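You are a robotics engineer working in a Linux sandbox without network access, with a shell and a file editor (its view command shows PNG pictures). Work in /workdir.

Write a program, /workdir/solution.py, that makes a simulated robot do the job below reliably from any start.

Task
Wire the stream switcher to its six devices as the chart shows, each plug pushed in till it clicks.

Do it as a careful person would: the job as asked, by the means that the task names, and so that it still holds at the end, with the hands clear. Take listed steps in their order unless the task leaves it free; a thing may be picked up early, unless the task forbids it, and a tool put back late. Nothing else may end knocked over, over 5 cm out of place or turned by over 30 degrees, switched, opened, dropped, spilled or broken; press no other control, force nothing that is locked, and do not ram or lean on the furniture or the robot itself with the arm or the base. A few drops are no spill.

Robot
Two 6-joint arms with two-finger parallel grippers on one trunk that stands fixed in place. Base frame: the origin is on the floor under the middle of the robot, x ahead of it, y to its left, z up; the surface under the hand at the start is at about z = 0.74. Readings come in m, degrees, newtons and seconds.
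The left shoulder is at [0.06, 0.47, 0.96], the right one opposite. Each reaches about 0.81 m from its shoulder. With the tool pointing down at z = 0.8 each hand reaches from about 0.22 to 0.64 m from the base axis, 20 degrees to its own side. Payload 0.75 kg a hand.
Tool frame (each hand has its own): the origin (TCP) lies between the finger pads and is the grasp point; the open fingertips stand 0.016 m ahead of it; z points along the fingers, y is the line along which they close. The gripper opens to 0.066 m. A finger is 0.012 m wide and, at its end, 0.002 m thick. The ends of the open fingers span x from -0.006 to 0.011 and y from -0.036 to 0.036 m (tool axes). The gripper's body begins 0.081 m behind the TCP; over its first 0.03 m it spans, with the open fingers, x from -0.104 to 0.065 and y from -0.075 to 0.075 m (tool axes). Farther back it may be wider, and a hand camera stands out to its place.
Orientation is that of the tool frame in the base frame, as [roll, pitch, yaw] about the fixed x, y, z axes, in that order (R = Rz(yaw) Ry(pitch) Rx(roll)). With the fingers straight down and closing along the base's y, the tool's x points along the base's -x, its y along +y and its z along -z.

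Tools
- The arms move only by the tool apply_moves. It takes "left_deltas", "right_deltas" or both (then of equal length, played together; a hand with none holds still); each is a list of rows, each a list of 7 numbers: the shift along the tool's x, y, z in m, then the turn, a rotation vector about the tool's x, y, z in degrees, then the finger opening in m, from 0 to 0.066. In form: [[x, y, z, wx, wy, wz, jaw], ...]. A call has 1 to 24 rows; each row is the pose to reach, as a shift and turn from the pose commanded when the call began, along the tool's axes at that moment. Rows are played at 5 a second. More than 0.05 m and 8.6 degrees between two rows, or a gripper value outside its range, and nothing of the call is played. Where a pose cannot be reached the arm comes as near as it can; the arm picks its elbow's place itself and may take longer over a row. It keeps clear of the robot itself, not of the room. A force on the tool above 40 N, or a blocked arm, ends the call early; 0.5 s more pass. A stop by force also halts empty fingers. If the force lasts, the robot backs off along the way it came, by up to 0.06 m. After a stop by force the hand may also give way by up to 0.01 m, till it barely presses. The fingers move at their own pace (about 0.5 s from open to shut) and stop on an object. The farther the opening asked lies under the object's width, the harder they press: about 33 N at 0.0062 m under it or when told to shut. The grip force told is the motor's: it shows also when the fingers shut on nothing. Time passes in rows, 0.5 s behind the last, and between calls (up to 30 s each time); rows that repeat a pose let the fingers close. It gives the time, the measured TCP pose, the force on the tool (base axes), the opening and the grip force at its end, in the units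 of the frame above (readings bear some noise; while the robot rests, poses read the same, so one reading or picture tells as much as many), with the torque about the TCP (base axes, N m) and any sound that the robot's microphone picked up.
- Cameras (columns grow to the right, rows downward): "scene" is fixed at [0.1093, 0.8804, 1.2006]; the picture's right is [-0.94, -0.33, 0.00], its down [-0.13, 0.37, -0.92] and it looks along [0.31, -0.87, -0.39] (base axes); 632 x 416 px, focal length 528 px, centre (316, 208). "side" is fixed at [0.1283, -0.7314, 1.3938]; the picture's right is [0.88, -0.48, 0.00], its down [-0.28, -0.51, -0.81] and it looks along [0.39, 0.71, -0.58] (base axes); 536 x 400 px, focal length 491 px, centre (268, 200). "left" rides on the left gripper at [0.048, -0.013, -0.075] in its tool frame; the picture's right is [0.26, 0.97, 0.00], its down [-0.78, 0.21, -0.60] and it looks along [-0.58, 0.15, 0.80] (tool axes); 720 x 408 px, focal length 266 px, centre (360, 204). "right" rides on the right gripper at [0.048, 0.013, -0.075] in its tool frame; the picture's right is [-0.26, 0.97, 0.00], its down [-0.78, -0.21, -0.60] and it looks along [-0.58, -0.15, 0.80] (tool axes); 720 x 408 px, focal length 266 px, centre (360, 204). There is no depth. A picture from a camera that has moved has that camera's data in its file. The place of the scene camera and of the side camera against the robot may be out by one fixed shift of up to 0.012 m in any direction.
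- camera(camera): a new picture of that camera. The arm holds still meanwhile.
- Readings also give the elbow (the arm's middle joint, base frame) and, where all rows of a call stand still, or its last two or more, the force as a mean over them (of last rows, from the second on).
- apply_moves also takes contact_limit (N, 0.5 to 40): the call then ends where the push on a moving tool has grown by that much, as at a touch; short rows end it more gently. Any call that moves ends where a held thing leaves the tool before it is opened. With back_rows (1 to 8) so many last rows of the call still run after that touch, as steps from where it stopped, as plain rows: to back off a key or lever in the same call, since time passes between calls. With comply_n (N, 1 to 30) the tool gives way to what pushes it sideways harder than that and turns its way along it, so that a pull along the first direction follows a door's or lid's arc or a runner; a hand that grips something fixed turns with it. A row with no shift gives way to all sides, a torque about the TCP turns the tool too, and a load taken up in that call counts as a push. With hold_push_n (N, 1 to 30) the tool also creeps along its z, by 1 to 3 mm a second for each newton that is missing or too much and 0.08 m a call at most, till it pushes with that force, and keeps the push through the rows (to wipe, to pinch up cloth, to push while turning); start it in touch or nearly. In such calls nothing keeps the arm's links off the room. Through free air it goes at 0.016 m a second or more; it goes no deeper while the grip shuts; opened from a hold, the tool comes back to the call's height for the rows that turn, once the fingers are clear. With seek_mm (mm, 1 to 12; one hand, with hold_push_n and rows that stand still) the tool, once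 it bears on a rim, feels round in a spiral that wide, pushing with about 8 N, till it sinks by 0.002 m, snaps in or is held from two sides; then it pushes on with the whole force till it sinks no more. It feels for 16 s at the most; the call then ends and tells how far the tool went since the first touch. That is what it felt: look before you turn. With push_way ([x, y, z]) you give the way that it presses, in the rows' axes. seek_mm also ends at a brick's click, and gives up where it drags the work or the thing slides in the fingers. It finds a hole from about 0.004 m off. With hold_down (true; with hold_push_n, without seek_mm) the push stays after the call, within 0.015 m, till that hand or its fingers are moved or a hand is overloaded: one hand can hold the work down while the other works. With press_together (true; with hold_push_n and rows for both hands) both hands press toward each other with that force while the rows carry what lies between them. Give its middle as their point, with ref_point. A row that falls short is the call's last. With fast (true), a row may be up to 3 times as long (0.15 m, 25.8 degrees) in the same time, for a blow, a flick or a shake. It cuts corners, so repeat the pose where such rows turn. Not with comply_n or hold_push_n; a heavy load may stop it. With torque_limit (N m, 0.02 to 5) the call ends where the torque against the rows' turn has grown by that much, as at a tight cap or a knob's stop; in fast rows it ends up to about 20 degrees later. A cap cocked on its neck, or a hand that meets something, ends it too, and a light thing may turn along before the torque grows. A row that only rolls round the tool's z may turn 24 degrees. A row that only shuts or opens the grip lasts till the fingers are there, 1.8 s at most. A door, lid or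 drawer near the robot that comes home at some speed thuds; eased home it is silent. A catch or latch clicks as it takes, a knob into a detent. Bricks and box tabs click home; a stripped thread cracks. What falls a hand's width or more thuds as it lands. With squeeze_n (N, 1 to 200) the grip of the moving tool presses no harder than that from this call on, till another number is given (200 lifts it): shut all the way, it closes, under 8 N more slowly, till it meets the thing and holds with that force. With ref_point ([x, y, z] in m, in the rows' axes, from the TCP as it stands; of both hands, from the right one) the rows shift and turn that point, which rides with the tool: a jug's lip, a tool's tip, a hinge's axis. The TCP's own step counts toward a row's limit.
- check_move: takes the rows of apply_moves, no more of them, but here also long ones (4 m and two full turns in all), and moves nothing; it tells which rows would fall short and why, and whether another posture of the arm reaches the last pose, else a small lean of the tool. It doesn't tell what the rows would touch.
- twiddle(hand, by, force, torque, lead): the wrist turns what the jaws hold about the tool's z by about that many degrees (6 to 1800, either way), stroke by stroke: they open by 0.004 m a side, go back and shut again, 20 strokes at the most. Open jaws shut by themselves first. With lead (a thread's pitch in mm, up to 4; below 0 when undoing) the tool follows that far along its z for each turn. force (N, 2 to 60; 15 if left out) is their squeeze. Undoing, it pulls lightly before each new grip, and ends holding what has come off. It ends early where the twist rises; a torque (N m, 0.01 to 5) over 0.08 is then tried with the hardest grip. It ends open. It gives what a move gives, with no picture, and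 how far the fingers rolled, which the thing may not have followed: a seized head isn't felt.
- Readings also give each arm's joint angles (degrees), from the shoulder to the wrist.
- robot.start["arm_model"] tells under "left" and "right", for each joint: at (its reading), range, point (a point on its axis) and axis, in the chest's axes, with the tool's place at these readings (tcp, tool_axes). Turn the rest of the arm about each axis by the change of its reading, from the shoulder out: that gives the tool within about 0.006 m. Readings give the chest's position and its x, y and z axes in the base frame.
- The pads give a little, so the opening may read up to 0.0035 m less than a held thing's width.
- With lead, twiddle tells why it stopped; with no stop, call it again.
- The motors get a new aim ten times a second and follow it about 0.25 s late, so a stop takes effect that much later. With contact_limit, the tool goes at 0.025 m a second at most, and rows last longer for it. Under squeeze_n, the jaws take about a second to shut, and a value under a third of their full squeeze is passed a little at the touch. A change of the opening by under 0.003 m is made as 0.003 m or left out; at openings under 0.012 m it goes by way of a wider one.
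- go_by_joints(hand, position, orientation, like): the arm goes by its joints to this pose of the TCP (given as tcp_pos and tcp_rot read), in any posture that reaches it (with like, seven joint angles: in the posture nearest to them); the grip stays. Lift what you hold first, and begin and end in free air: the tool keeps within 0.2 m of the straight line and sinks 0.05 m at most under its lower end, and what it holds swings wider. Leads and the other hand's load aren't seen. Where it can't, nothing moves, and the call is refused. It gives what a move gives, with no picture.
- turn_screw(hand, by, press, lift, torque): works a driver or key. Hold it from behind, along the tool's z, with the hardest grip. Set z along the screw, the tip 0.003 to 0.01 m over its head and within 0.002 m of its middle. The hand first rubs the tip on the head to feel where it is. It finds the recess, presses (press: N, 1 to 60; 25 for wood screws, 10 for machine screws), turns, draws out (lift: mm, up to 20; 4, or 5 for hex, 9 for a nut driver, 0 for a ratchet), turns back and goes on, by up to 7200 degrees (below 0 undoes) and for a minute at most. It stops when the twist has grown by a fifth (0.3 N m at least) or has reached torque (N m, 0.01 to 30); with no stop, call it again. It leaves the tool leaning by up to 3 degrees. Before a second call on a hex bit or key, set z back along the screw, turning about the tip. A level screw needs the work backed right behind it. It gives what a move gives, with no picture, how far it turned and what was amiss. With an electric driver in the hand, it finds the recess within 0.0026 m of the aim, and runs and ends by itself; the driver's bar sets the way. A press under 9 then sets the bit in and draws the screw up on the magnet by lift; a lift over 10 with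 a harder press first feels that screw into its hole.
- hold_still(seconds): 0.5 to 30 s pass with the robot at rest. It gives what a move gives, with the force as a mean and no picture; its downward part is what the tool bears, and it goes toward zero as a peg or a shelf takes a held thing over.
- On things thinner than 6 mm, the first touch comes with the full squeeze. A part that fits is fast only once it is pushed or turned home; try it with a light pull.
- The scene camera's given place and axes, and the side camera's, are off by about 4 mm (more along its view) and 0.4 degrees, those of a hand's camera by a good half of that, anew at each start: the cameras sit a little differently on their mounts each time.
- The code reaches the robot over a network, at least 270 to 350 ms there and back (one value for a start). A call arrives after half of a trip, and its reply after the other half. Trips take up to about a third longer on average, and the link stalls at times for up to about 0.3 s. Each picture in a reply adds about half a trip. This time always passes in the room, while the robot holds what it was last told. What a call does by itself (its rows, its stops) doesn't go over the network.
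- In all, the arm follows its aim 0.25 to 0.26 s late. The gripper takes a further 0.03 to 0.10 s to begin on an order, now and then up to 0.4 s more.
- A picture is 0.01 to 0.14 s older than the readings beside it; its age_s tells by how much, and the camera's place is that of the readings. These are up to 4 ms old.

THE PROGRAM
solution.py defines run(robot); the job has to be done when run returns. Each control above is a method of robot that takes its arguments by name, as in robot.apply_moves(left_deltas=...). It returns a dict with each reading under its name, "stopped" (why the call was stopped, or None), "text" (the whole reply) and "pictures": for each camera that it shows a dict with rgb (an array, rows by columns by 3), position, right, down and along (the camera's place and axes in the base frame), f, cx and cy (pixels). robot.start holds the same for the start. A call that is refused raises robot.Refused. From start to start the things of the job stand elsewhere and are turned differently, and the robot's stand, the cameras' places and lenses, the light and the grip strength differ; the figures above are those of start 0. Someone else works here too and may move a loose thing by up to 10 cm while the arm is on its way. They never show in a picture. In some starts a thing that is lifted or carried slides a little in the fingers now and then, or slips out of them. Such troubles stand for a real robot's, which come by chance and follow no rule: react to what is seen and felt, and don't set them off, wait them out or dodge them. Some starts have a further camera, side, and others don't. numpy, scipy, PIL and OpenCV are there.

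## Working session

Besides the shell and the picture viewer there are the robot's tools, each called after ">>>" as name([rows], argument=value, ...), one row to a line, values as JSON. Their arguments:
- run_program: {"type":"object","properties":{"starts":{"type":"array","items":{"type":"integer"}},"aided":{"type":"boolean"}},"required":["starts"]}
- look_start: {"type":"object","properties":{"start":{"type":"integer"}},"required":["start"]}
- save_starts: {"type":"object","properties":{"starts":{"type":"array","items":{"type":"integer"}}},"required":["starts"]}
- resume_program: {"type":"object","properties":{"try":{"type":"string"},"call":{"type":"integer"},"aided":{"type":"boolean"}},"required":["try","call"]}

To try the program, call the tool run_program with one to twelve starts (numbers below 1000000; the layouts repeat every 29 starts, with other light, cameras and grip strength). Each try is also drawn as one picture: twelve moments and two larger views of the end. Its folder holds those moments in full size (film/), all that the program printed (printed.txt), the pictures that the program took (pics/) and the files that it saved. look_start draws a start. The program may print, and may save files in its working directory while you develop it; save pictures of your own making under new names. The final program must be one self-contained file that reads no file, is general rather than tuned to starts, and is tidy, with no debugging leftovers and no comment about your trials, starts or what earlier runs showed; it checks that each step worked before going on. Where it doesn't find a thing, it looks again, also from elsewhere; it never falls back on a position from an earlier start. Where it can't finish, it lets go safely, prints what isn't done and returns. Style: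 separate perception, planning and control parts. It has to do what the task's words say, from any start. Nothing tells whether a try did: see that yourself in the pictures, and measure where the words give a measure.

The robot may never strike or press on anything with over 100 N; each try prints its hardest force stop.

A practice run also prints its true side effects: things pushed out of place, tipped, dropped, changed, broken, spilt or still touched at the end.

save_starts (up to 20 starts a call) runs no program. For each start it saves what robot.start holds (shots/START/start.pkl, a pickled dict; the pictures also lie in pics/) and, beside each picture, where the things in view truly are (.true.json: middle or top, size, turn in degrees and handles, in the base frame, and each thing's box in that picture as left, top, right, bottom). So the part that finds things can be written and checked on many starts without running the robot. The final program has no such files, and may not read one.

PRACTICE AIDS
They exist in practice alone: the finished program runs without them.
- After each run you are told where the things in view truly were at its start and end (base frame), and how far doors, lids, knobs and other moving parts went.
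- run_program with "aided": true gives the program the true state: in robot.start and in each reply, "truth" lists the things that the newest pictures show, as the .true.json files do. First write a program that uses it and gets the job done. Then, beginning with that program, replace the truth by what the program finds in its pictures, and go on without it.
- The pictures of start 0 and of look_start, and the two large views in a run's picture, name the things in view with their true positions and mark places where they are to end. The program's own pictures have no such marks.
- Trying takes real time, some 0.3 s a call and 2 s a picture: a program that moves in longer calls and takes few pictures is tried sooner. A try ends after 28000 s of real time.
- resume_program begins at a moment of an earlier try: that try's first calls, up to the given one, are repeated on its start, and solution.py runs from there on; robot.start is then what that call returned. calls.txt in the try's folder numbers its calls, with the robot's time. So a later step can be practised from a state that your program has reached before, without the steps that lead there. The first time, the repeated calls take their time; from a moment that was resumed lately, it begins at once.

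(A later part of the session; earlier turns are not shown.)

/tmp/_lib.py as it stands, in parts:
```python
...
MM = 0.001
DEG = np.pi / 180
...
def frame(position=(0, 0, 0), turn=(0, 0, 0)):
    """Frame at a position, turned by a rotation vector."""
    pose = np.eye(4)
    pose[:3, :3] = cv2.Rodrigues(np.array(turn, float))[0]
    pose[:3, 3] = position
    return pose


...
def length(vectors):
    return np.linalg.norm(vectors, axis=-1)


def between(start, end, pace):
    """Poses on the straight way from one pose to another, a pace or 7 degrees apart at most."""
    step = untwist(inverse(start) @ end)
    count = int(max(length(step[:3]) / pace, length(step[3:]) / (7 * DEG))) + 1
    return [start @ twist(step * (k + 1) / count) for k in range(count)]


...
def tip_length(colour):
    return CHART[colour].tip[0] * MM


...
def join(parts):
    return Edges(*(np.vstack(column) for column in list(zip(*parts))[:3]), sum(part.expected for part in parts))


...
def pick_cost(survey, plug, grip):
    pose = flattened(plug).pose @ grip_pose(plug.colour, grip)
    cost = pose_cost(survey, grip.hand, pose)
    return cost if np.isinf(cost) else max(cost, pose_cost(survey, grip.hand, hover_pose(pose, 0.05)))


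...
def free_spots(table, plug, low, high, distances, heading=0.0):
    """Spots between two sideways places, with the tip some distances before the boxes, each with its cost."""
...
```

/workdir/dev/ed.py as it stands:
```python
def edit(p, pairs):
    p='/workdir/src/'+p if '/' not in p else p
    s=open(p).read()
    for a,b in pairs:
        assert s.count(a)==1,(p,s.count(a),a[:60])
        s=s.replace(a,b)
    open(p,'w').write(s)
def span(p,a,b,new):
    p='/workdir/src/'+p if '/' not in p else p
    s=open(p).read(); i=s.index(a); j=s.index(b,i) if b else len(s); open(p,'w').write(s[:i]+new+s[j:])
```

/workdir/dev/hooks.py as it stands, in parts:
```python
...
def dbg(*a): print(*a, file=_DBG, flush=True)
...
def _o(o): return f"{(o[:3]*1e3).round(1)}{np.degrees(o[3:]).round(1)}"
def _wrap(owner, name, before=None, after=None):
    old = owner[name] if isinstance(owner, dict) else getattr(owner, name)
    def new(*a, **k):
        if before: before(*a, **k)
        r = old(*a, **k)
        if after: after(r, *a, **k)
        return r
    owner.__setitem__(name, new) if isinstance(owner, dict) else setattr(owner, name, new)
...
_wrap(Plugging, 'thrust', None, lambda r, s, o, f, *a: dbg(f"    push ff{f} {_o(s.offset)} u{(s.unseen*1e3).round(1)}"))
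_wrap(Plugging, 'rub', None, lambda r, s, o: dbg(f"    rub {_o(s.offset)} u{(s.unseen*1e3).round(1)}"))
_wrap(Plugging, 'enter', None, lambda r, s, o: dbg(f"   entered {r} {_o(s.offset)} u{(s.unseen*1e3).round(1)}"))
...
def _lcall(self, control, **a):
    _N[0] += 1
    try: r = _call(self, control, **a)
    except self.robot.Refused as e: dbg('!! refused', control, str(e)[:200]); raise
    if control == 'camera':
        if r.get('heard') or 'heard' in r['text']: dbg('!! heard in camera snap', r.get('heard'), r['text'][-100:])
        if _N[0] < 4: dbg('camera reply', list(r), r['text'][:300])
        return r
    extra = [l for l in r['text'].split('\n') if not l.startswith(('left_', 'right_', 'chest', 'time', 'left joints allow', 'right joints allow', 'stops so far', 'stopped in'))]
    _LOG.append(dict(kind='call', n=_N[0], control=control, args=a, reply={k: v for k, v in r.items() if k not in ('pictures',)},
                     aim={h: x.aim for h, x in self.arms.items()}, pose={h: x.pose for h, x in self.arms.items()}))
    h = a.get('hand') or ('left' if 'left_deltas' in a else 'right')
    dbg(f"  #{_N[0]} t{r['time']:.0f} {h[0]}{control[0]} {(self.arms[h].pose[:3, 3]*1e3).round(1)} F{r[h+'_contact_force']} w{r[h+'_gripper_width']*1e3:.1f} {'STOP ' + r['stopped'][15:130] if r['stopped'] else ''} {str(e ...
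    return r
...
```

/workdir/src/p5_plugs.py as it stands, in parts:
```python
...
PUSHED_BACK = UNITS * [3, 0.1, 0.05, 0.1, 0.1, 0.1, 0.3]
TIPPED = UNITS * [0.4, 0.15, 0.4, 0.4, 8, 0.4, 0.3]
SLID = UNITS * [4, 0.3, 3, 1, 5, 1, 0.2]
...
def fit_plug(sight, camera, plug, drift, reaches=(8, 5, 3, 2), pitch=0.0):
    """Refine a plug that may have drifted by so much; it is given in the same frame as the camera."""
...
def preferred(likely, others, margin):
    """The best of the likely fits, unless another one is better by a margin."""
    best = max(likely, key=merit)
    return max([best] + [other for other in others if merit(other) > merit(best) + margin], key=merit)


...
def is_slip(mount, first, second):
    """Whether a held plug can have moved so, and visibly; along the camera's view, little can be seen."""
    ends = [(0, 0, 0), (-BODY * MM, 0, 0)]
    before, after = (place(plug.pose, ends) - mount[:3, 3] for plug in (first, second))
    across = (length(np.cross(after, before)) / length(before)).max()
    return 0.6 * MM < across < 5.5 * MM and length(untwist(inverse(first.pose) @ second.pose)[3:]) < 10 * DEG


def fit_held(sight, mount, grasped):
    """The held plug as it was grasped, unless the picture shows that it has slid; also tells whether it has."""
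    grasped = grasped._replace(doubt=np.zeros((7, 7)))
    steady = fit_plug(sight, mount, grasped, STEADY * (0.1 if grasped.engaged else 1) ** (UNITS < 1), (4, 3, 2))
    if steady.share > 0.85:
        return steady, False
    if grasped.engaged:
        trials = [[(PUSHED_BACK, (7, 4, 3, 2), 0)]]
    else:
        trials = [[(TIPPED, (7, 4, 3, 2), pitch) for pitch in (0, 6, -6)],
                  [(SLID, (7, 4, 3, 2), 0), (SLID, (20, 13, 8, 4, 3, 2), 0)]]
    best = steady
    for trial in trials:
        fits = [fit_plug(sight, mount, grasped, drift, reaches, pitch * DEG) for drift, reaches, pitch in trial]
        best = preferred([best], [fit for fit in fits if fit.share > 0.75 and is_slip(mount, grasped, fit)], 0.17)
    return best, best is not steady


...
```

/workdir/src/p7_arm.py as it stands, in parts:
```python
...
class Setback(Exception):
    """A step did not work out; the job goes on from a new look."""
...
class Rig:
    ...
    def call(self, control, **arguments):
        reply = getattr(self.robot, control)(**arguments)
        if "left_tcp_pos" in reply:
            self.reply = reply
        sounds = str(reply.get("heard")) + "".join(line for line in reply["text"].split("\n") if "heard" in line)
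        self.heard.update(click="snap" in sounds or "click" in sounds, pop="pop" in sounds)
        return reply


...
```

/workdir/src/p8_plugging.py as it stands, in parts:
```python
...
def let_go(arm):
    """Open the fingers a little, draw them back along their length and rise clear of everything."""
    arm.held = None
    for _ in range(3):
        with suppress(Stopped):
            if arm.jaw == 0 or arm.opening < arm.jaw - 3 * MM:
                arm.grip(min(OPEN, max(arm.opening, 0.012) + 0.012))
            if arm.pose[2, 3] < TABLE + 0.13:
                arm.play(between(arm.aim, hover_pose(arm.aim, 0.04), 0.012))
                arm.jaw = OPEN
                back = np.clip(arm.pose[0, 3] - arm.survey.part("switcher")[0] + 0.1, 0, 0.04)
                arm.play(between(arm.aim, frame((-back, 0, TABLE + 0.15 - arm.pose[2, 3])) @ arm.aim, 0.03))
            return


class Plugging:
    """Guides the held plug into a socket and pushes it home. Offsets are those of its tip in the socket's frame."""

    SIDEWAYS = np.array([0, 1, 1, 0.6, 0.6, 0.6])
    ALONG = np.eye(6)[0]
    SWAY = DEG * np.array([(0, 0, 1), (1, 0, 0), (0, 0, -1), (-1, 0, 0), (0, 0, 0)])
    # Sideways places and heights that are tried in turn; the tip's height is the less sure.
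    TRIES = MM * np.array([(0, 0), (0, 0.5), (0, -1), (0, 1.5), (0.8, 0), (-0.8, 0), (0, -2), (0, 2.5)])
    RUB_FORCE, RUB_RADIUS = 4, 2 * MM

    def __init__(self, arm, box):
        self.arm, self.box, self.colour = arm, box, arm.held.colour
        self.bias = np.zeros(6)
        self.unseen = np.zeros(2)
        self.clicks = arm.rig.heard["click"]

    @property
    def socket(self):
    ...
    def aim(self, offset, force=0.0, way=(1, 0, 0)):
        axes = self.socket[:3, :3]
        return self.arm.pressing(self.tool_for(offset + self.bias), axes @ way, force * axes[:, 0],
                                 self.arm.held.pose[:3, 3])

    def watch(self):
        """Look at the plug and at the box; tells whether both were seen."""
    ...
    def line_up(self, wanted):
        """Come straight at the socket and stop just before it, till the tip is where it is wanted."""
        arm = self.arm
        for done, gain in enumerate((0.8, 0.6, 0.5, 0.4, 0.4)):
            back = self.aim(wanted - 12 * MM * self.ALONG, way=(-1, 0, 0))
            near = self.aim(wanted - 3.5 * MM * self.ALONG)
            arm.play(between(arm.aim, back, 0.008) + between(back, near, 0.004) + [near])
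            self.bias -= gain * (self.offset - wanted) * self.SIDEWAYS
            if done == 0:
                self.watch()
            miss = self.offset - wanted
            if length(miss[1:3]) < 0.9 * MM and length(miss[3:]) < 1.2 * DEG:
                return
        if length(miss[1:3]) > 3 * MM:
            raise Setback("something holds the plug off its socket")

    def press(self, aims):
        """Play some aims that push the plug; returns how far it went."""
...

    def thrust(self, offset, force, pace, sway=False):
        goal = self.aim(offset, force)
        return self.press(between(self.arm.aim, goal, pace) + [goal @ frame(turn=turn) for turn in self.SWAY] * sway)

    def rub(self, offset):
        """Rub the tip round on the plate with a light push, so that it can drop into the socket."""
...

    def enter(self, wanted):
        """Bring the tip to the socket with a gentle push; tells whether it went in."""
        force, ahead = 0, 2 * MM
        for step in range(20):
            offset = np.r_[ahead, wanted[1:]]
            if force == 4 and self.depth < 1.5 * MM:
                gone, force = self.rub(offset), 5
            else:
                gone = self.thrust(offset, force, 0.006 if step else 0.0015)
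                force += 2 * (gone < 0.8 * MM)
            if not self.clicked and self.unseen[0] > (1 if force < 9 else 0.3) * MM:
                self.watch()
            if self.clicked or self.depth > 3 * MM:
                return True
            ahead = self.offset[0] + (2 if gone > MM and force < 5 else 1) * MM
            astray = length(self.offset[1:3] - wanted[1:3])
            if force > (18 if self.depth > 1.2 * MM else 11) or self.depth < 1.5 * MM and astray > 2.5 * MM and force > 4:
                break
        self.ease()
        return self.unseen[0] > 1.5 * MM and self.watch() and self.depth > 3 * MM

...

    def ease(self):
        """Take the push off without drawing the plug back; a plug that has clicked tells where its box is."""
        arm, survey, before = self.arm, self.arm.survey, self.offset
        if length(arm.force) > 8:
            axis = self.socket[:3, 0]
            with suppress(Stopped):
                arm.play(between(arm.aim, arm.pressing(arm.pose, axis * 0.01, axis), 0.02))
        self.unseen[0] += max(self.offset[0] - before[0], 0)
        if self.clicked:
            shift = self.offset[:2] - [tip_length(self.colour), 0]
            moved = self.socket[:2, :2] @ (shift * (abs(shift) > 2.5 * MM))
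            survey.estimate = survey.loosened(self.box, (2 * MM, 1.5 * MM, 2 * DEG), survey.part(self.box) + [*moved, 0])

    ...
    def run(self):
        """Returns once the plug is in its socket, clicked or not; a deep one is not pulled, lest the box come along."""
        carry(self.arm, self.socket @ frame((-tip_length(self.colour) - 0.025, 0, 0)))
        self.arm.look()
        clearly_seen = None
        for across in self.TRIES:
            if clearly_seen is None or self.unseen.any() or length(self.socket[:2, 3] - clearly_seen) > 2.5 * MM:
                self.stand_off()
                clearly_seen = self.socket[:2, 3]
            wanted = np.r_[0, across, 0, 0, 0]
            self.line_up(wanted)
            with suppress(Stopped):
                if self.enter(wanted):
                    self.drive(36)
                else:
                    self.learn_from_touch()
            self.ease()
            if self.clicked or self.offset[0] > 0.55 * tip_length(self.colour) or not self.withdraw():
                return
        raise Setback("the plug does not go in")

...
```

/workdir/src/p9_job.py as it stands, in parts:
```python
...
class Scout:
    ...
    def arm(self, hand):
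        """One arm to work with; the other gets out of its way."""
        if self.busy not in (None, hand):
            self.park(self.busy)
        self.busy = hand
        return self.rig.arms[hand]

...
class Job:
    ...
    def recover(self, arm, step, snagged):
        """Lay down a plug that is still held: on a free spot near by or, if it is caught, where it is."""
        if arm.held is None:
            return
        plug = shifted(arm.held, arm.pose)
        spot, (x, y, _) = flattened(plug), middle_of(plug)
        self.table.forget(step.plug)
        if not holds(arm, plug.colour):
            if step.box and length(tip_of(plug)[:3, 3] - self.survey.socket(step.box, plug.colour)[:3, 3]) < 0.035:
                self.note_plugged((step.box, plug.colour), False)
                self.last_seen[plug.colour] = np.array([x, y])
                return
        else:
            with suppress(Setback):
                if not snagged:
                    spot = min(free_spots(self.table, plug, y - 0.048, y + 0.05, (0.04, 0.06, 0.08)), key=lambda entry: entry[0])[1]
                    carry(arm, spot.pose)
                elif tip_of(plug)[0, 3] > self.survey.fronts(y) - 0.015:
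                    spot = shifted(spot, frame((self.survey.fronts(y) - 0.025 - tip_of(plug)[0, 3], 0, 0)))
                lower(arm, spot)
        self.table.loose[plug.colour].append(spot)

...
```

```bash
cd /workdir && cp -r src old/src_016 && cd dev && python3 - <<'E'
from ed import *
edit('p7_arm.py',[('''        sounds = str(reply.get("heard")) + "".join(line for line in reply["text"].split("\\n") if "heard" in line)
''','''        sounds = str(reply.get("heard"))
''')])
edit('p5_plugs.py',[('''    if grasped.engaged:
        trials = [[(PUSHED_BACK, (7, 4, 3, 2), 0)]]
    else:
        trials = [[(TIPPED, (7, 4, 3, 2), pitch) for pitch in (0, 6, -6)],
                  [(SLID, (7, 4, 3, 2), 0), (SLID, (20, 13, 8, 4, 3, 2), 0)]]
    best = steady
    for trial in trials:
        fits = [fit_plug(sight, mount, grasped, drift, reaches, pitch * DEG) for drift, reaches, pitch in trial]
        best = preferred([best], [fit for fit in fits if fit.share > 0.75 and is_slip(mount, grasped, fit)], 0.17)
''','''    tipped = [(TIPPED, (7, 4, 3, 2), pitch) for pitch in (0, 6, -6)]
    if grasped.engaged:
        trials = [([(PUSHED_BACK, (7, 4, 3, 2), 0)], 0.17), (tipped, 0.35)]
    else:
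        trials = [(tipped, 0.17), ([(SLID, (7, 4, 3, 2), 0), (SLID, (20, 13, 8, 4, 3, 2), 0)], 0.17)]
    best = steady
    for trial, margin in trials:
        fits = [fit_plug(sight, mount, grasped, drift, reaches, pitch * DEG) for drift, reaches, pitch in trial]
        best = preferred([best], [fit for fit in fits if fit.share > 0.75 and is_slip(mount, grasped, fit)], margin)
''')])
edit('p8_plugging.py',[
('''    SWAY = DEG * np.array([(0, 0, 1), (1, 0, 0), (0, 0, -1), (-1, 0, 0), (0, 0, 0)])
''',''),
('''    RUB_FORCE, RUB_RADIUS = 4, 2 * MM
''','''    RUB_FORCE, RUB_RADIUS, ROCK_ANGLE = 4, 2 * MM, 3 * DEG
'''),
('''(0.8, 0.6, 0.5, 0.4, 0.4)):''','''(0.8, 0.6, 0.5, 0.4, 0.4, 0.4, 0.4)):'''),
('''            if length(miss[1:3]) < 0.9 * MM and length(miss[3:]) < 1.2 * DEG:''',
 '''            if length(miss[1:3]) < (0.9 + 0.2 * done) * MM and length(miss[3:]) < (1.2 + 0.2 * done) * DEG:'''),
('''        if length(miss[1:3]) > 3 * MM:
            raise Setback("something holds''','''        if length(miss[1:3]) > 3.5 * MM:
            raise Setback("something holds'''),
('''    def thrust(self, offset, force, pace, sway=False):
        goal = self.aim(offset, force)
        return self.press(between(self.arm.aim, goal, pace) + [goal @ frame(turn=turn) for turn in self.SWAY] * sway)
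''','''    def thrust(self, offset, force, pace=0.006):
        return self.press(between(self.arm.aim, self.aim(offset, force), pace))
'''),
('''    def enter(self, wanted):''','''    def rock(self, offset, force):
        """Rock the plug round its tip under a push, which frees it where it has wedged."""
        shares = np.linspace(0, 1, 17)
        tilts = np.c_[np.cos(4 * np.pi * shares), np.sin(4 * np.pi * shares)] * np.sin(np.pi * shares)[:, None]
        return self.press([self.aim(offset + np.r_[0, 0, 0, 0, self.ROCK_ANGLE * tilt], force) for tilt in tilts])

    def enter(self, wanted):'''),
])
span('p8_plugging.py','        force, ahead = 0, 2 * MM\n','    def ease(self):','''        force, ahead, rubs, steer = 0, 2 * MM, 2, np.zeros(2)
        for step in range(22):
            offset = np.r_[ahead, wanted[1:3] + steer, 0, 0, 0]
            if force == self.RUB_FORCE and rubs and self.depth < 1.5 * MM:
                gone, rubs = self.rub(offset), rubs - 1
            else:
                gone = self.thrust(offset, force, 0.006 if step else 0.0015)
                force += 2 * (gone < 0.8 * MM)
            if not self.clicked and self.unseen[0] > (1 if force < 9 else 0.3) * MM:
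                self.watch()
            if self.clicked or self.depth > 3 * MM:
                return True
            ahead = self.offset[0] + (2 if gone > MM and force < 5 else 1) * MM
            astray = (self.offset - wanted)[1:3]
            if self.depth < 1.5 * MM:
                steer = np.clip(steer - astray * max(0, 1 - 1.2 * MM / length(astray)), -3 * MM, 3 * MM)
                if length(astray) > 2.5 * MM and force > self.RUB_FORCE:
                    break
            if force > (18 if self.depth > 1.2 * MM else 11):
                break
        self.ease()
        return self.unseen[0] > 1.5 * MM and self.watch() and self.depth > 3 * MM

    def drive(self, most):
        """Push a plug whose tip is inside ever harder, till it clicks or will not go on; long tips wedge sooner."""
        force, strained, gone = 0, 0, 2 * MM
        wanted, wedging = np.clip(self.offset[1:3], -1.8 * MM, 1.8 * MM), 10 if tip_length(self.colour) > 0.02 else 18
        for _ in range(60):
            if self.clicked or strained > 4 or force > most:
                break
            offset = np.r_[self.offset[0] + (2 if gone > MM and force < 5 else 1) * MM, wanted, 0, 0, 0]
            gone = (self.rock if gone < 0.8 * MM and force >= wedging else self.thrust)(offset, force)
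            if not self.clicked and self.unseen[0] > 6 * MM:
                self.watch()
            if gone < 0.8 * MM and length(self.arm.force) > 33:
                strained += 1
            elif gone < 0.8 * MM:
                force += 2

    def push_home(self, most):
        """Drive the plug in, and begin afresh after a stop for as long as that brings it on."""
        for _ in range(3):
            before = self.offset[0]
            with suppress(Stopped):
                self.drive(most)
            self.ease()
            if self.clicked or self.offset[0] < before + 2 * MM:
                return
            self.watch()

''')
edit('p8_plugging.py',[('''                if self.enter(wanted):
                    self.drive(36)
''','''                if self.enter(wanted):
                    self.push_home(36)
'''),('''        with suppress(Stopped):
            self.drive(24)
        self.ease()
''','''        self.push_home(24)
''')])
edit('p9_job.py',[('''                    spot = min(free_spots(self.table, plug, y - 0.048, y + 0.05, (0.04, 0.06, 0.08)), key=lambda entry: entry[0])[1]
''','''                    spots = free_spots(self.table, plug, y - 0.048, y + 0.05, (0.04, 0.06, 0.08))
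                    _, spot = min(spots, key=lambda entry: entry[0] + min(pick_cost(self.survey, entry[1], step.grip), 20))
''')])
edit('/workdir/dev/hooks.py',[('''        if r.get('heard') or 'heard' in r['text']: dbg('!! heard in camera snap', r.get('heard'), r['text'][-100:])
        if _N[0] < 4: dbg('camera reply', list(r), r['text'][:300])
''',''),("_wrap(Plugging, 'rub',","_wrap(Plugging, 'rock', None, lambda r, s, o, f: dbg(f\"    push ff{f} {_o(s.offset)} u{(s.unseen*1e3).round(1)} rock\"))\n_wrap(Plugging, 'rub',")])
E
cd /workdir; dev/mk.sh; sed -n '/def run(self):/,$p' src/p8*.py
```

```text
    def run(self):
        """Returns once the plug is in its socket, clicked or not; a deep one is not pulled, lest the box come along."""
        carry(self.arm, self.socket @ frame((-tip_length(self.colour) - 0.025, 0, 0)))
        self.arm.look()
        clearly_seen = None
        for across in self.TRIES:
            if clearly_seen is None or self.unseen.any() or length(self.socket[:2, 3] - clearly_seen) > 2.5 * MM:
                self.stand_off()
                clearly_seen = self.socket[:2, 3]
            wanted = np.r_[0, across, 0, 0, 0]
            self.line_up(wanted)
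            with suppress(Stopped):
                if self.enter(wanted):
                    self.push_home(36)
                else:
                    self.learn_from_touch()
            self.ease()
            if self.clicked or self.offset[0] > 0.55 * tip_length(self.colour) or not self.withdraw():
                return
        raise Setback("the plug does not go in")

    def finish(self):
        """Push on a plug that is in its socket already."""
        self.watch()
        self.push_home(24)
```

>>> run_program(starts=[6,7,10,11,12,14,16,18,19,21,22,23])

```text
start 6: the program ran to its end; ended at 1013 s after 695 calls; force stops 0; side effects: none; picture: runs/017_start6/film.png
truly, at the start (base frame, m): yellow lead middle [0.287, 0.242, 0.743]; yellow plug middle [0.409, 0.274, 0.746], turned -90.0 degrees; yellow plug middle [0.406, 0.218, 0.746], turned -84.0 degrees; red lead middle [0.344, -0.002, 0.743]; red plug middle [0.466, 0.022, 0.746], turned -95.0 degrees; red plug middle [0.46, -0.048, 0.746], turned -95.0 degrees; purple lead middle [0.277, 0.361, 0.743]; purple plug middle [0.417, 0.401, 0.747], turned -81.0 degrees; purple plug middle [0.396, 0.328, 0.747], turned -87.0 degrees; white lead middle [0.316, 0.123, 0.743]; white plug middle [0.437, 0.135, 0.746], turned -98.0 degrees; white plug middle [0.429, 0.068, 0.746], turned -103.0 degrees; blue lead middle [0.36, -0.353, 0.743]; blue plug middle [0.467, -0.284, 0.746], turned -73.0 degrees; blue plug middle [0.487, -0.351, 0.746], turned -73.0 degrees; green lead middle [0.362, -0.139, 0.743]
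truly, at the end (base frame, m): yellow lead middle [0.442, 0.296, 0.75]; yellow plug middle [0.549, 0.435, 0.764], turned -90.0 degrees; yellow plug middle [0.534, 0.153, 0.764], turned -91.0 degrees; red lead middle [0.426, 0.22, 0.752]; red plug middle [0.542, 0.328, 0.764], turned -86.0 degrees; red plug middle [0.532, 0.111, 0.764], turned -90.0 degrees; purple lead middle [0.424, 0.16, 0.751]; purple plug middle [0.556, 0.238, 0.764], turned -93.0 degrees; purple plug middle [0.543, 0.069, 0.764], turned -90.0 degrees; white lead middle [0.426, -0.074, 0.751]; white plug middle [0.532, 0.026, 0.764], turned -88.0 degrees; white plug middle [0.547, -0.165, 0.764], turned -90.0 degrees; blue lead middle [0.436, -0.15, 0.752]; blue plug middle [0.535, -0.016, 0.764], turned -89.0 degrees; blue plug middle [0.55, -0.274, 0.764], turned -91.0 degrees; green lead middle [0.448, -0.214, 0.752]

start 7: the program ran to its end; ended at 1120 s after 764 calls; force stops 0; side effects: none; picture: runs/017_start7/film.png
truly, at the start (base frame, m): yellow lead middle [0.327, 0.189, 0.743]; yellow plug middle [0.451, 0.211, 0.746], turned -96.0 degrees; yellow plug middle [0.445, 0.142, 0.746], turned -96.0 degrees; red lead middle [0.374, -0.187, 0.743]; red plug middle [0.452, -0.09, 0.746], turned -55.0 degrees; red plug middle [0.492, -0.147, 0.746], turned -55.0 degrees; purple lead middle [0.283, 0.264, 0.745]; purple plug middle [0.398, 0.334, 0.747], turned -73.0 degrees; purple plug middle [0.418, 0.266, 0.747], turned -75.0 degrees; white lead middle [0.357, -0.043, 0.743]; white plug middle [0.455, 0.035, 0.746], turned -68.0 degrees; white plug middle [0.481, -0.03, 0.746], turned -68.0 degrees; blue lead middle [0.355, -0.37, 0.743]; blue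 plug middle [0.481, -0.388, 0.746], turned -114.0 degrees; blue plug middle [0.453, -0.452, 0.746], turned -114.0 degrees; green lead middle [0.326, -0.264, 0.745]
truly, at the end (base frame, m): yellow lead middle [0.443, 0.192, 0.751]; yellow plug middle [0.549, 0.334, 0.764], turned -89.0 degrees; yellow plug middle [0.534, 0.046, 0.764], turned -91.0 degrees; red lead middle [0.429, 0.105, 0.752]; red plug middle [0.542, 0.229, 0.764], turned -87.0 degrees; red plug middle [0.532, 0.003, 0.764], turned -91.0 degrees; purple lead middle [0.428, 0.068, 0.75]; purple plug middle [0.557, 0.129, 0.764], turned -91.0 degrees; purple plug middle [0.543, -0.039, 0.764], turned -90.0 degrees; white lead middle [0.425, -0.178, 0.749]; white plug middle [0.532, -0.082, 0.764], turned -88.0 degrees; white plug middle [0.547, -0.264, 0.764], turned -93.0 degrees; blue lead middle [0.426, -0.235, 0.752]; blue plug middle [0.535, -0.123, 0.764], turned -89.0 degrees; blue plug middle [0.542, -0.357, 0.764], turned -102.0 degrees; green lead middle [0.456, -0.325, 0.765]

start 10: the program ran to its end; ended at 1047 s after 718 calls; force stops 0; side effects: none; picture: runs/017_start10/film.png
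truly, at the start (base frame, m): yellow lead middle [0.342, 0.3, 0.743]; yellow plug middle [0.468, 0.306, 0.746], turned -104.0 degrees; yellow plug middle [0.452, 0.237, 0.746], turned -103.0 degrees; red lead middle [0.341, -0.046, 0.743]; red plug middle [0.448, 0.019, 0.746], turned -75.0 degrees; red plug middle [0.466, -0.049, 0.746], turned -75.0 degrees; purple lead middle [0.302, 0.313, 0.744]; purple plug middle [0.377, 0.426, 0.747], turned -49.0 degrees; purple plug middle [0.422, 0.37, 0.747], turned -52.0 degrees; white lead middle [0.353, 0.113, 0.743]; white plug middle [0.471, 0.152, 0.746], turned -88.0 degrees; white plug middle [0.474, 0.082, 0.746], turned -88.0 degrees; blue lead middle [0.336, -0.38, 0.743]; blue plug middle [0.43, -0.294, 0.746], turned -63.0 degrees; blue plug middle [0.461, -0.356, 0.746], turned -63.0 degrees; green lead middle [0.363, -0.215, 0.743]
truly, at the end (base frame, m): yellow lead middle [0.44, 0.297, 0.751]; yellow plug middle [0.548, 0.436, 0.764], turned -88.0 degrees; yellow plug middle [0.534, 0.158, 0.764], turned -91.0 degrees; red lead middle [0.425, 0.224, 0.751]; red plug middle [0.542, 0.329, 0.763], turned -87.0 degrees; red plug middle [0.532, 0.116, 0.763], turned -91.0 degrees; purple lead middle [0.424, 0.157, 0.75]; purple plug middle [0.558, 0.23, 0.764], turned -90.0 degrees; purple plug middle [0.543, 0.074, 0.764], turned -90.0 degrees; white lead middle [0.425, -0.072, 0.75]; white plug middle [0.532, 0.03, 0.764], turned -86.0 degrees; white plug middle [0.547, -0.165, 0.764], turned -91.0 degrees; blue lead middle [0.437, -0.147, 0.752]; blue plug middle [0.535, -0.011, 0.764], turned -89.0 degrees; blue plug middle [0.55, -0.274, 0.764], turned -91.0 degrees; green lead middle [0.447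, -0.209, 0.752]

start 11: the program ran to its end; ended at 1195 s after 816 calls; force stops 0; side effects: none; picture: runs/017_start11/film.png
truly, at the start (base frame, m): yellow lead middle [0.322, 0.321, 0.743]; yellow plug middle [0.438, 0.357, 0.746], turned -88.0 degrees; yellow plug middle [0.448, 0.291, 0.746], turned -92.0 degrees; red lead middle [0.35, 0.061, 0.743]; red plug middle [0.475, 0.062, 0.746], turned -106.0 degrees; red plug middle [0.456, -0.005, 0.746], turned -106.0 degrees; purple lead middle [0.282, 0.459, 0.743]; purple plug middle [0.435, 0.485, 0.747], turned -86.0 degrees; purple plug middle [0.386, 0.405, 0.747], turned -94.0 degrees; white lead middle [0.35, 0.214, 0.743]; white plug middle [0.475, 0.226, 0.746], turned -100.0 degrees; white plug middle [0.46, 0.158, 0.746], turned -101.0 degrees; blue lead middle [0.276, -0.191, 0.744]; blue plug middle [0.403, -0.203, 0.746], turned -112.0 degrees; blue plug middle [0.377, -0.268, 0.746], turned -112.0 degrees; green lead middle [0.317, -0.112, 0.744]
truly, at the end (base frame, m): yellow lead middle [0.446, 0.35, 0.751]; yellow plug middle [0.549, 0.496, 0.764], turned -89.0 degrees; yellow plug middle [0.534, 0.202, 0.764], turned -91.0 degrees; red lead middle [0.426, 0.269, 0.752]; red plug middle [0.541, 0.379, 0.763], turned -87.0 degrees; red plug middle [0.532, 0.159, 0.764], turned -91.0 degrees; purple lead middle [0.424, 0.201, 0.749]; purple plug middle [0.558, 0.28, 0.764], turned -90.0 degrees; purple plug middle [0.543, 0.117, 0.764], turned -90.0 degrees; white lead middle [0.441, -0.037, 0.754]; white plug middle [0.532, 0.074, 0.763], turned -88.0 degrees; white plug middle [0.546, -0.118, 0.763], turned -87.0 degrees; blue lead middle [0.446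, -0.118, 0.757]; blue plug middle [0.535, 0.032, 0.764], turned -88.0 degrees; blue plug middle [0.549, -0.225, 0.764], turned -91.0 degrees; green lead middle [0.468, -0.148, 0.763]

start 12: the program ran to its end; ended at 1211 s after 780 calls; force stops 0; side effects: none; picture: runs/017_start12/film.png
truly, at the start (base frame, m): yellow lead middle [0.312, 0.308, 0.743]; yellow plug middle [0.443, 0.302, 0.746], turned -101.0 degrees; yellow plug middle [0.412, 0.243, 0.746], turned -110.0 degrees; red lead middle [0.3, -0.027, 0.744]; red plug middle [0.421, 0.029, 0.746], turned -78.0 degrees; red plug middle [0.414, -0.045, 0.746], turned -77.0 degrees; purple lead middle [0.3, 0.453, 0.743]; purple plug middle [0.445, 0.432, 0.747], turned -105.0 degrees; purple plug middle [0.397, 0.383, 0.747], turned -106.0 degrees; white lead middle [0.369, 0.168, 0.743]; white plug middle [0.493, 0.158, 0.746], turned -111.0 degrees; white plug middle [0.468, 0.093, 0.746], turned -111.0 degrees; blue lead middle [0.357, -0.284, 0.743]; blue plug middle [0.48, -0.313, 0.746], turned -119.0 degrees; blue plug middle [0.446, -0.374, 0.746], turned -119.0 degrees; green lead middle [0.33, -0.112, 0.744]
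truly, at the end (base frame, m): yellow lead middle [0.446, 0.295, 0.751]; yellow plug middle [0.549, 0.44, 0.764], turned -90.0 degrees; yellow plug middle [0.534, 0.146, 0.764], turned -91.0 degrees; red lead middle [0.428, 0.213, 0.752]; red plug middle [0.541, 0.329, 0.764], turned -89.0 degrees; red plug middle [0.531, 0.104, 0.763], turned -91.0 degrees; purple lead middle [0.425, 0.152, 0.75]; purple plug middle [0.558, 0.235, 0.764], turned -89.0 degrees; purple plug middle [0.543, 0.061, 0.764], turned -90.0 degrees; white lead middle [0.425, -0.063, 0.75]; white plug middle [0.532, 0.018, 0.763], turned -87.0 degrees; white plug middle [0.547, -0.164, 0.764], turned -93.0 degrees; blue lead middle [0.442, -0.17, 0.753]; blue plug middle [0.535, -0.023, 0.764], turned -90.0 degrees; blue plug middle [0.55, -0.275, 0.764], turned -89.0 degrees; green lead middle [0.445, -0.214, 0.751]

start 14: the program ran to its end; ended at 1415 s after 936 calls; force stops 0; side effects: none; picture: runs/017_start14/film.png
truly, at the start (base frame, m): yellow lead middle [0.385, 0.126, 0.743]; yellow plug middle [0.503, 0.172, 0.746], turned -85.0 degrees; yellow plug middle [0.509, 0.103, 0.746], turned -85.0 degrees; red lead middle [0.313, -0.054, 0.744]; red plug middle [0.428, -0.083, 0.746], turned -119.0 degrees; red plug middle [0.405, -0.143, 0.746], turned -121.0 degrees; purple lead middle [0.36, 0.342, 0.743]; purple plug middle [0.494, 0.351, 0.747], turned -101.0 degrees; purple plug middle [0.48, 0.283, 0.747], turned -101.0 degrees; white lead middle [0.33, 0.027, 0.744]; white plug middle [0.458, 0.052, 0.746], turned -92.0 degrees; white plug middle [0.44, -0.018, 0.746], turned -93.0 degrees; blue lead middle [0.266, -0.384, 0.742]; blue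 plug middle [0.393, -0.376, 0.746], turned -102.0 degrees; blue plug middle [0.378, -0.444, 0.746], turned -102.0 degrees; green lead middle [0.306, -0.282, 0.743]
truly, at the end (base frame, m): yellow lead middle [0.444, 0.196, 0.751]; yellow plug middle [0.549, 0.335, 0.764], turned -90.0 degrees; yellow plug middle [0.534, 0.048, 0.764], turned -90.0 degrees; red lead middle [0.447, 0.079, 0.755]; red plug middle [0.542, 0.228, 0.764], turned -85.0 degrees; red plug middle [0.53, 0.005, 0.765], turned -88.0 degrees; purple lead middle [0.427, 0.033, 0.76]; purple plug middle [0.558, 0.13, 0.764], turned -90.0 degrees; purple plug middle [0.543, -0.036, 0.764], turned -90.0 degrees; white lead middle [0.482, -0.121, 0.762]; white plug middle [0.547, -0.265, 0.764], turned -91.0 degrees; white plug middle [0.532, -0.078, 0.765], turned 90.0 degrees; blue lead middle [0.435, -0.25, 0.75]; blue plug middle [0.535, -0.121, 0.764], turned -89.0 degrees; blue plug middle [0.55, -0.375, 0.764], turned -91.0 degrees; green lead middle [0.444, -0.316, 0.752]

start 16: the program ran to its end; ended at 1016 s after 690 calls; force stops 1, the hardest at 40 N; side effects: none; picture: runs/017_start16/film.png
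truly, at the start (base frame, m): yellow lead middle [0.367, 0.203, 0.743]; yellow plug middle [0.449, 0.299, 0.746], turned -57.0 degrees; yellow plug middle [0.488, 0.241, 0.746], turned -56.0 degrees; red lead middle [0.337, -0.003, 0.743]; red plug middle [0.461, 0.002, 0.746], turned -104.0 degrees; red plug middle [0.444, -0.066, 0.746], turned -104.0 degrees; purple lead middle [0.273, 0.367, 0.743]; purple plug middle [0.391, 0.431, 0.747], turned -76.0 degrees; purple plug middle [0.407, 0.363, 0.747], turned -76.0 degrees; white lead middle [0.339, 0.145, 0.744]; white plug middle [0.46, 0.18, 0.747], turned -89.0 degrees; white plug middle [0.458, 0.108, 0.746], turned -89.0 degrees; blue lead middle [0.39, -0.345, 0.743]; blue plug middle [0.473, -0.249, 0.746], turned -57.0 degrees; blue plug middle [0.511, -0.307, 0.746], turned -57.0 degrees; green lead middle [0.38, -0.152, 0.743]
truly, at the end (base frame, m): yellow lead middle [0.44, 0.297, 0.751]; yellow plug middle [0.549, 0.434, 0.764], turned -89.0 degrees; yellow plug middle [0.534, 0.157, 0.764], turned -91.0 degrees; red lead middle [0.426, 0.219, 0.752]; red plug middle [0.542, 0.329, 0.764], turned -88.0 degrees; red plug middle [0.532, 0.115, 0.764], turned -91.0 degrees; purple lead middle [0.423, 0.155, 0.75]; purple plug middle [0.558, 0.23, 0.764], turned -90.0 degrees; purple plug middle [0.543, 0.072, 0.764], turned -90.0 degrees; white lead middle [0.426, -0.068, 0.75]; white plug middle [0.532, 0.029, 0.764], turned -88.0 degrees; white plug middle [0.547, -0.164, 0.764], turned -91.0 degrees; blue lead middle [0.437, -0.148, 0.752]; blue plug middle [0.535, -0.012, 0.764], turned -89.0 degrees; blue plug middle [0.55, -0.275, 0.764], turned -91.0 degrees; green lead middle [0.447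, -0.209, 0.752]

start 18: the program ran to its end; ended at 1003 s after 690 calls; force stops 0; side effects: none; picture: runs/017_start18/film.png
truly, at the start (base frame, m): yellow lead middle [0.33, 0.188, 0.745]; yellow plug middle [0.412, 0.275, 0.746], turned -63.0 degrees; yellow plug middle [0.456, 0.224, 0.747], turned -63.0 degrees; red lead middle [0.357, -0.039, 0.743]; red plug middle [0.474, 0.004, 0.746], turned -86.0 degrees; red plug middle [0.479, -0.066, 0.746], turned -86.0 degrees; purple lead middle [0.315, 0.389, 0.743]; purple plug middle [0.449, 0.394, 0.747], turned -103.0 degrees; purple plug middle [0.433, 0.325, 0.747], turned -103.0 degrees; white lead middle [0.34, 0.168, 0.743]; white plug middle [0.467, 0.145, 0.746], turned -119.0 degrees; white plug middle [0.426, 0.083, 0.746], turned -113.0 degrees; blue lead middle [0.373, -0.279, 0.743]; blue plug middle [0.498, -0.257, 0.746], turned -96.0 degrees; blue plug middle [0.491, -0.327, 0.746], turned -96.0 degrees; green lead middle [0.366, -0.174, 0.743]
truly, at the end (base frame, m): yellow lead middle [0.444, 0.291, 0.75]; yellow plug middle [0.549, 0.435, 0.764], turned -89.0 degrees; yellow plug middle [0.534, 0.145, 0.764], turned -91.0 degrees; red lead middle [0.427, 0.215, 0.752]; red plug middle [0.542, 0.329, 0.764], turned -87.0 degrees; red plug middle [0.531, 0.104, 0.763], turned -92.0 degrees; purple lead middle [0.424, 0.152, 0.751]; purple plug middle [0.556, 0.232, 0.764], turned -91.0 degrees; purple plug middle [0.543, 0.061, 0.764], turned -90.0 degrees; white lead middle [0.425, -0.077, 0.751]; white plug middle [0.532, 0.018, 0.764], turned -88.0 degrees; white plug middle [0.547, -0.165, 0.764], turned -90.0 degrees; blue lead middle [0.435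, -0.154, 0.752]; blue plug middle [0.535, -0.023, 0.764], turned -89.0 degrees; blue plug middle [0.55, -0.275, 0.764], turned -91.0 degrees; green lead middle [0.444, -0.215, 0.751]

start 19: the program ran to its end; ended at 1093 s after 731 calls; force stops 0; side effects: none; picture: runs/017_start19/film.png
truly, at the start (base frame, m): yellow lead middle [0.326, 0.274, 0.743]; yellow plug middle [0.452, 0.266, 0.746], turned -110.0 degrees; yellow plug middle [0.428, 0.2, 0.746], turned -110.0 degrees; red lead middle [0.34, -0.095, 0.743]; red plug middle [0.425, -0.005, 0.746], turned -58.0 degrees; red plug middle [0.461, -0.065, 0.746], turned -61.0 degrees; purple lead middle [0.371, 0.43, 0.743]; purple plug middle [0.503, 0.403, 0.747], turned -116.0 degrees; purple plug middle [0.472, 0.341, 0.747], turned -116.0 degrees; white lead middle [0.349, 0.022, 0.743]; white plug middle [0.429, 0.117, 0.746], turned -56.0 degrees; white plug middle [0.469, 0.059, 0.746], turned -57.0 degrees; blue lead middle [0.254, -0.246, 0.742]; blue plug middle [0.381, -0.244, 0.747], turned -104.0 degrees; blue plug middle [0.361, -0.313, 0.746], turned -106.0 degrees; green lead middle [0.37, -0.22, 0.743]
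truly, at the end (base frame, m): yellow lead middle [0.477, 0.253, 0.76]; yellow plug middle [0.546, 0.434, 0.764], turned -81.0 degrees; yellow plug middle [0.534, 0.145, 0.763], turned -90.0 degrees; red lead middle [0.477, 0.173, 0.762]; red plug middle [0.542, 0.328, 0.764], turned 96.0 degrees; red plug middle [0.532, 0.104, 0.764], turned 87.0 degrees; purple lead middle [0.424, 0.158, 0.754]; purple plug middle [0.557, 0.228, 0.764], turned -90.0 degrees; purple plug middle [0.543, 0.061, 0.764], turned -90.0 degrees; white lead middle [0.452, -0.023, 0.756]; white plug middle [0.532, 0.019, 0.763], turned -90.0 degrees; white plug middle [0.546, -0.162, 0.764], turned -97.0 degrees; blue lead middle [0.434, -0.153, 0.751]; blue plug middle [0.535, -0.023, 0.764], turned -89.0 degrees; blue plug middle [0.549, -0.274, 0.764], turned -91.0 degrees; green lead middle [0.46, -0.238, 0.755]

start 21: the program ran to its end; ended at 990 s after 672 calls; force stops 0; side effects: none; picture: runs/017_start21/film.png
truly, at the start (base frame, m): yellow lead middle [0.33, 0.177, 0.743]; yellow plug middle [0.448, 0.221, 0.746], turned -85.0 degrees; yellow plug middle [0.454, 0.151, 0.746], turned -85.0 degrees; red lead middle [0.316, -0.104, 0.743]; red plug middle [0.427, -0.047, 0.746], turned -79.0 degrees; red plug middle [0.44, -0.116, 0.746], turned -79.0 degrees; purple lead middle [0.279, 0.285, 0.743]; purple plug middle [0.383, 0.37, 0.747], turned -66.0 degrees; purple plug middle [0.411, 0.306, 0.747], turned -66.0 degrees; white lead middle [0.28, 0.042, 0.743]; white plug middle [0.376, 0.121, 0.746], turned -67.0 degrees; white plug middle [0.404, 0.057, 0.746], turned -67.0 degrees; blue lead middle [0.329, -0.459, 0.743]; blue plug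 middle [0.416, -0.366, 0.746], turned -59.0 degrees; blue plug middle [0.452, -0.426, 0.746], turned -59.0 degrees; green lead middle [0.321, -0.298, 0.743]
truly, at the end (base frame, m): yellow lead middle [0.396, 0.245, 0.75]; yellow plug middle [0.499, 0.392, 0.764], turned -88.0 degrees; yellow plug middle [0.484, 0.096, 0.764], turned -91.0 degrees; red lead middle [0.379, 0.161, 0.752]; red plug middle [0.492, 0.28, 0.764], turned -89.0 degrees; red plug middle [0.482, 0.054, 0.764], turned -92.0 degrees; purple lead middle [0.373, 0.1, 0.751]; purple plug middle [0.505, 0.178, 0.764], turned -92.0 degrees; purple plug middle [0.493, 0.011, 0.764], turned -90.0 degrees; white lead middle [0.375, -0.127, 0.75]; white plug middle [0.482, -0.031, 0.764], turned -89.0 degrees; white plug middle [0.497, -0.214, 0.764], turned -91.0 degrees; blue lead middle [0.385, -0.203, 0.752]; blue plug middle [0.485, -0.073, 0.764], turned -89.0 degrees; blue plug middle [0.5, -0.325, 0.764], turned -90.0 degrees; green lead middle [0.393, -0.264, 0.752]

start 22: the program ran to its end; ended at 1158 s after 782 calls; force stops 0; side effects: none; picture: runs/017_start22/film.png
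truly, at the start (base frame, m): yellow lead middle [0.361, 0.172, 0.743]; yellow plug middle [0.493, 0.175, 0.746], turned -119.0 degrees; yellow plug middle [0.459, 0.114, 0.746], turned -119.0 degrees; red lead middle [0.292, -0.155, 0.744]; red plug middle [0.409, -0.085, 0.746], turned -69.0 degrees; red plug middle [0.407, -0.172, 0.746], turned -76.0 degrees; purple lead middle [0.299, 0.256, 0.743]; purple plug middle [0.429, 0.292, 0.747], turned -89.0 degrees; purple plug middle [0.429, 0.222, 0.747], turned -89.0 degrees; white lead middle [0.355, 0.015, 0.743]; white plug middle [0.47, 0.063, 0.746], turned -83.0 degrees; white plug middle [0.478, -0.006, 0.746], turned -83.0 degrees; blue lead middle [0.3, -0.394, 0.743]; blue plug middle [0.421, -0.356, 0.746], turned -89.0 degrees; blue plug middle [0.423, -0.426, 0.746], turned -89.0 degrees; green lead middle [0.356, -0.232, 0.743]
truly, at the end (base frame, m): yellow lead middle [0.446, 0.189, 0.751]; yellow plug middle [0.549, 0.338, 0.763], turned -89.0 degrees; yellow plug middle [0.534, 0.046, 0.764], turned -91.0 degrees; red lead middle [0.432, 0.107, 0.752]; red plug middle [0.541, 0.23, 0.764], turned -90.0 degrees; red plug middle [0.532, 0.004, 0.764], turned -91.0 degrees; purple lead middle [0.425, 0.053, 0.75]; purple plug middle [0.558, 0.13, 0.764], turned -90.0 degrees; purple plug middle [0.542, -0.039, 0.764], turned -90.0 degrees; white lead middle [0.425, -0.171, 0.75]; white plug middle [0.532, -0.081, 0.764], turned -90.0 degrees; white plug middle [0.547, -0.264, 0.763], turned -93.0 degrees; blue lead middle [0.435, -0.254, 0.752]; blue plug middle [0.535, -0.123, 0.764], turned -89.0 degrees; blue plug middle [0.55, -0.375, 0.764], turned -91.0 degrees; green lead middle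 [0.446, -0.32, 0.752]

start 23: the program ran to its end; ended at 1293 s after 866 calls; force stops 0; side effects: none; picture: runs/017_start23/film.png
truly, at the start (base frame, m): yellow lead middle [0.276, 0.179, 0.743]; yellow plug middle [0.359, 0.274, 0.746], turned -57.0 degrees; yellow plug middle [0.398, 0.216, 0.746], turned -57.0 degrees; red lead middle [0.268, -0.069, 0.744]; red plug middle [0.372, 0.001, 0.746], turned -72.0 degrees; red plug middle [0.391, -0.061, 0.746], turned -71.0 degrees; purple lead middle [0.301, 0.5, 0.743]; purple plug middle [0.428, 0.456, 0.747], turned -124.0 degrees; purple plug middle [0.389, 0.398, 0.747], turned -124.0 degrees; white lead middle [0.255, 0.102, 0.745]; white plug middle [0.372, 0.143, 0.747], turned -89.0 degrees; white plug middle [0.377, 0.072, 0.746], turned -86.0 degrees; blue lead middle [0.285, -0.339, 0.743]; blue plug middle [0.385, -0.26, 0.746], turned -68.0 degrees; blue plug middle [0.411, -0.325, 0.746], turned -68.0 degrees; green lead middle [0.294, -0.145, 0.744]
truly, at the end (base frame, m): yellow lead middle [0.392, 0.294, 0.749]; yellow plug middle [0.499, 0.434, 0.763], turned -89.0 degrees; yellow plug middle [0.484, 0.15, 0.764], turned -91.0 degrees; red lead middle [0.38, 0.202, 0.752]; red plug middle [0.492, 0.329, 0.763], turned -87.0 degrees; red plug middle [0.481, 0.107, 0.764], turned -89.0 degrees; purple lead middle [0.374, 0.152, 0.751]; purple plug middle [0.508, 0.23, 0.764], turned -90.0 degrees; purple plug middle [0.493, 0.065, 0.764], turned -90.0 degrees; white lead middle [0.374, -0.073, 0.75]; white plug middle [0.482, 0.022, 0.763], turned -87.0 degrees; white plug middle [0.496, -0.163, 0.763], turned -94.0 degrees; blue lead middle [0.406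, -0.154, 0.763]; blue plug middle [0.498, -0.274, 0.764], turned -91.0 degrees; blue plug middle [0.485, -0.019, 0.764], turned -89.0 degrees; green lead middle [0.401, -0.216, 0.753]
```

```bash
cd /workdir; dev/sum.sh -b 017 | cut -c1-260; cat runs/017*/printed.txt
```

```text
##### 017_start10 snaps 12 steps 18  real 1783 cpu 76 calls 718
 !! #39 no aside r(454,18,14)
#440 switcher r(460,-8,-55) z746 s0.91 l back12 gap4| !! #446 the plug is not where it was seen
  gaps g-0.6 b-0.2 w-0.5 g-0.3 b-0.1 w-1. p-0.3 r-0.5 y-0.1 p-0. r-1.4 y-1.7
##### 017_start11 snaps 12 steps 21  real 1987 cpu 93 calls 816
#493 switcher r(463,25,-80) z747 s0.96 l| !! #503 out of reach !! #505 out of reach
#510 switcher r(488,82,-60) z749 s0.98 l lean25 gap4 pull18| !! #523 the plug cannot be pushed home with this grip
#572 speaker b(393,-271,-23) z746 r| h0 h0.5 SNAP22
  gaps g-0.5 b-0.5 w-1.1 g0.1 b-0.2 w-1. p-0.2 r-0.2 y-0. p0.1 r-1.5 y-0.6
##### 017_start12 snaps 12 steps 18  real 1963 cpu 73 calls 780
#221 switcher w(430,119,75) z746 s0.94 l| !! #241 the plug or its socket cannot be made out
#250 spot w(472,46,46) z744 s0.84 r lean25 w(449,31,0)| !! #263 something is in the fingers' way
#580 camera r(454,56,37) z746 l lean25| h0 SNAP8 !! #621 search red True
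  gaps b-0.1 g-1. w-0.7 g-0.5 b0.2 w-0.8 p-0.1 r-1.5 y-0.3 p0.1 r-1. y-0.4
##### 017_start14 snaps 13 steps 24  real 2327 cpu 94 calls 936
#375 drag w(401,34,-93) z746 s0.00 l lean25 back0 w(369,66,-23)|
#391 spot w(423,-17,-92) z745 s0.78 l pull7 w(408,-55,0)| !! #393 the plug is not where it was seen
#474 mic p(407,283,77) z747 l| h0 SNAP17 !! #520 search white True
#520 spot w(452,-27,-64) z742 s0.62 l back24 pull17 w(448,-55,0)| !! #522 the plug is not where it was seen !! #567 search white False
#593 drag y(487,139,14) z746 s0.00 l lean25 back0 y(395,164,-7)|
#607 switcher y(473,162,-3) z747 l gap2| !! #625 the plug or its socket cannot be made out
#686 router y(547,174,-13) z746 l lean25 back24 gap4| POP h0 SNAP20 !! #762 search red True
#804 monitor w(444,-47,-55) z747 s0.78 r lean19 gap4| h0 SNAP18 !! #849 search white True
  gaps y-0.7 (#730 cam r none OPEN) p-0. y0. (#739 swi r none) (#741 swi r none) (#743 swi r none) p-0.3 b-0.3 g-0.5 b-0.5 g-0.4 w0.1 b-0.4 g-0.5 w0. b-0.4 g-0.2 p-0.3 r-2. y0.1 p-0. r-0.7 y-0.6
##### 017_start16 snaps 12 steps 16  real 1695 cpu 71 calls 690
#395 camera r(508,-41,-15) z746 l| h0 SNAP12 !! #438 search red True
#525 switcher b(499,-240,0) z746 r lean34| h0 !! #560 STOP the force on the tool passed its limit at 40 N (t SNAP11
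  gaps g-1. b-0.3 w-0.2 g0.1 b-0.4 w-0.8 p-0.2 r-0.4 y-0.7 p0.2 r-1. y-0.7
##### 017_start18 snaps 12 steps 16  real 1669 cpu 90 calls 690
  gaps g-1.1 b-0.6 w-0.1 g-0.2 b-0.5 w-0.6 p-0.2 r-1.4 y-0.1 p-0.9 r0.1 y-0.5
##### 017_start19 snaps 12 steps 18  real 1862 cpu 71 calls 731
#128 switcher w(447,110,65) z743 s0.86 l| !! #137 something is in the fingers' way
#401 camera r(467,65,39) z746 s0.98 l lean25 pull13| h0 SNAP14 !! #447 search red True
  gaps g-0.5 b-0.5 (#693 mon w none) w-0.6 g-0.8 b-0.4 w-0.5 p-0.1 r-0.3 y-0.7 p-0.3 r-0.4 (#723 rou y none) (#725 rou y none) (#727 rou y none)
##### 017_start21 snaps 12 steps 16  real 1596 cpu 62 calls 672
#512 speaker b(409,-362,-55) z745 r lean25| h0 SNAP15 !! #555 search green True
  gaps g-0.6 b-0.2 w-0.5 p-0.1 r-0.9 y-0.1 p-1.3 r-0.6 y-1.2 w-0.2 b0. g-2.
##### 017_start22 snaps 12 steps 21  real 1888 cpu 79 calls 782
#410 drag r(478,-29,15) z746 s0.00 r lean25 back0 gap2 r(386,-54,7)|
#452 camera r(464,44,40) z746 l lean22| h0 SNAP10 !! #497 search red True
  gaps g-0.3 b-0.4 w-1. g-0.8 b-0.2 w-0.3 p-0.9 r-0.3 y-0.2 p0.1 r-1.1 y-0.6
##### 017_start23 snaps 12 steps 27  real 2068 cpu 81 calls 866
#614 drag g(411,91,-48) z746 s0.00 l lean25 back0 g(319,116,-7)| !! #622 the fingers do not hold the cord
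#630 spot g(457,18,-64) z748 s0.98 l back24 gap2 pull28 g(402,-19,0)| !! #641 the fingers do not hold the plug by its sides
#649 drag g(429,75,-52) z746 s0.00 l lean25 back0 gap4 g(347,27,15)| !! #659 the fingers do not hold the cord !! #668 search green True
#715 switcher g(382,22,100) z747 s0.84 r back12| !! #722 the fingers do not hold the plug by its sides
#727 switcher g(385,23,96) z746 s0.93 r lean25 back12| !! #733 the fingers do not hold the plug by its sides
#738 drag g(392,-19,96) z746 s0.00 r lean25 back0 g(360,-51,26)|
#749 switcher g(399,-23,53) z746 r lean28| !! #755 the fingers do not hold the plug by its sides
#760 switcher g(402,-24,52) z746 r lean22| !! #766 the fingers do not hold the plug by its sides
#771 drag g(365,-75,42) z746 s0.00 r lean25 back0 g(322,-86,7)|
  gaps g-0.9 b0. w-1. p-0.1 r-1.2 y-0.4 p0.1 r-0.8 y-1. w-1.7 b-1.1 g-0.6
##### 017_start6 snaps 12 steps 16  real 1703 cpu 79 calls 695
  gaps g-0.7 b-0.5 w-0.1 g0. b-0.6 w-0.5 p-0.3 r-0.4 y-0.2 p-0.6 r-0.8 y-0.7
##### 017_start7 snaps 12 steps 21  real 1881 cpu 77 calls 764
 !! #41 no aside r(467,-82,34)
#109 drag w(436,-30,58) z746 s0.00 r lean25 back0 w(397,-52,15)|
#413 switcher r(537,-132,-5) z746 r lean43 back24| h0 SNAP12 !! #457 search red True
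#457 drag r(458,4,14) z746 s0.00 l lean25 back0 r(413,4,0)|
#605 drag g(412,-257,1) z746 s0.00 r lean25 back0 gap4 g(367,-257,0)|
#656 power g(447,-286,-76) z746 r lean22 gap4| !! #670 the plug cannot be pushed home with this grip
  gaps g-0.5 b-0.2 w-0.8 g-0.1 b-0.7 w-0.8 p-0.4 r-0.7 y-0. p0.1 r-0.5 y-0.6
```

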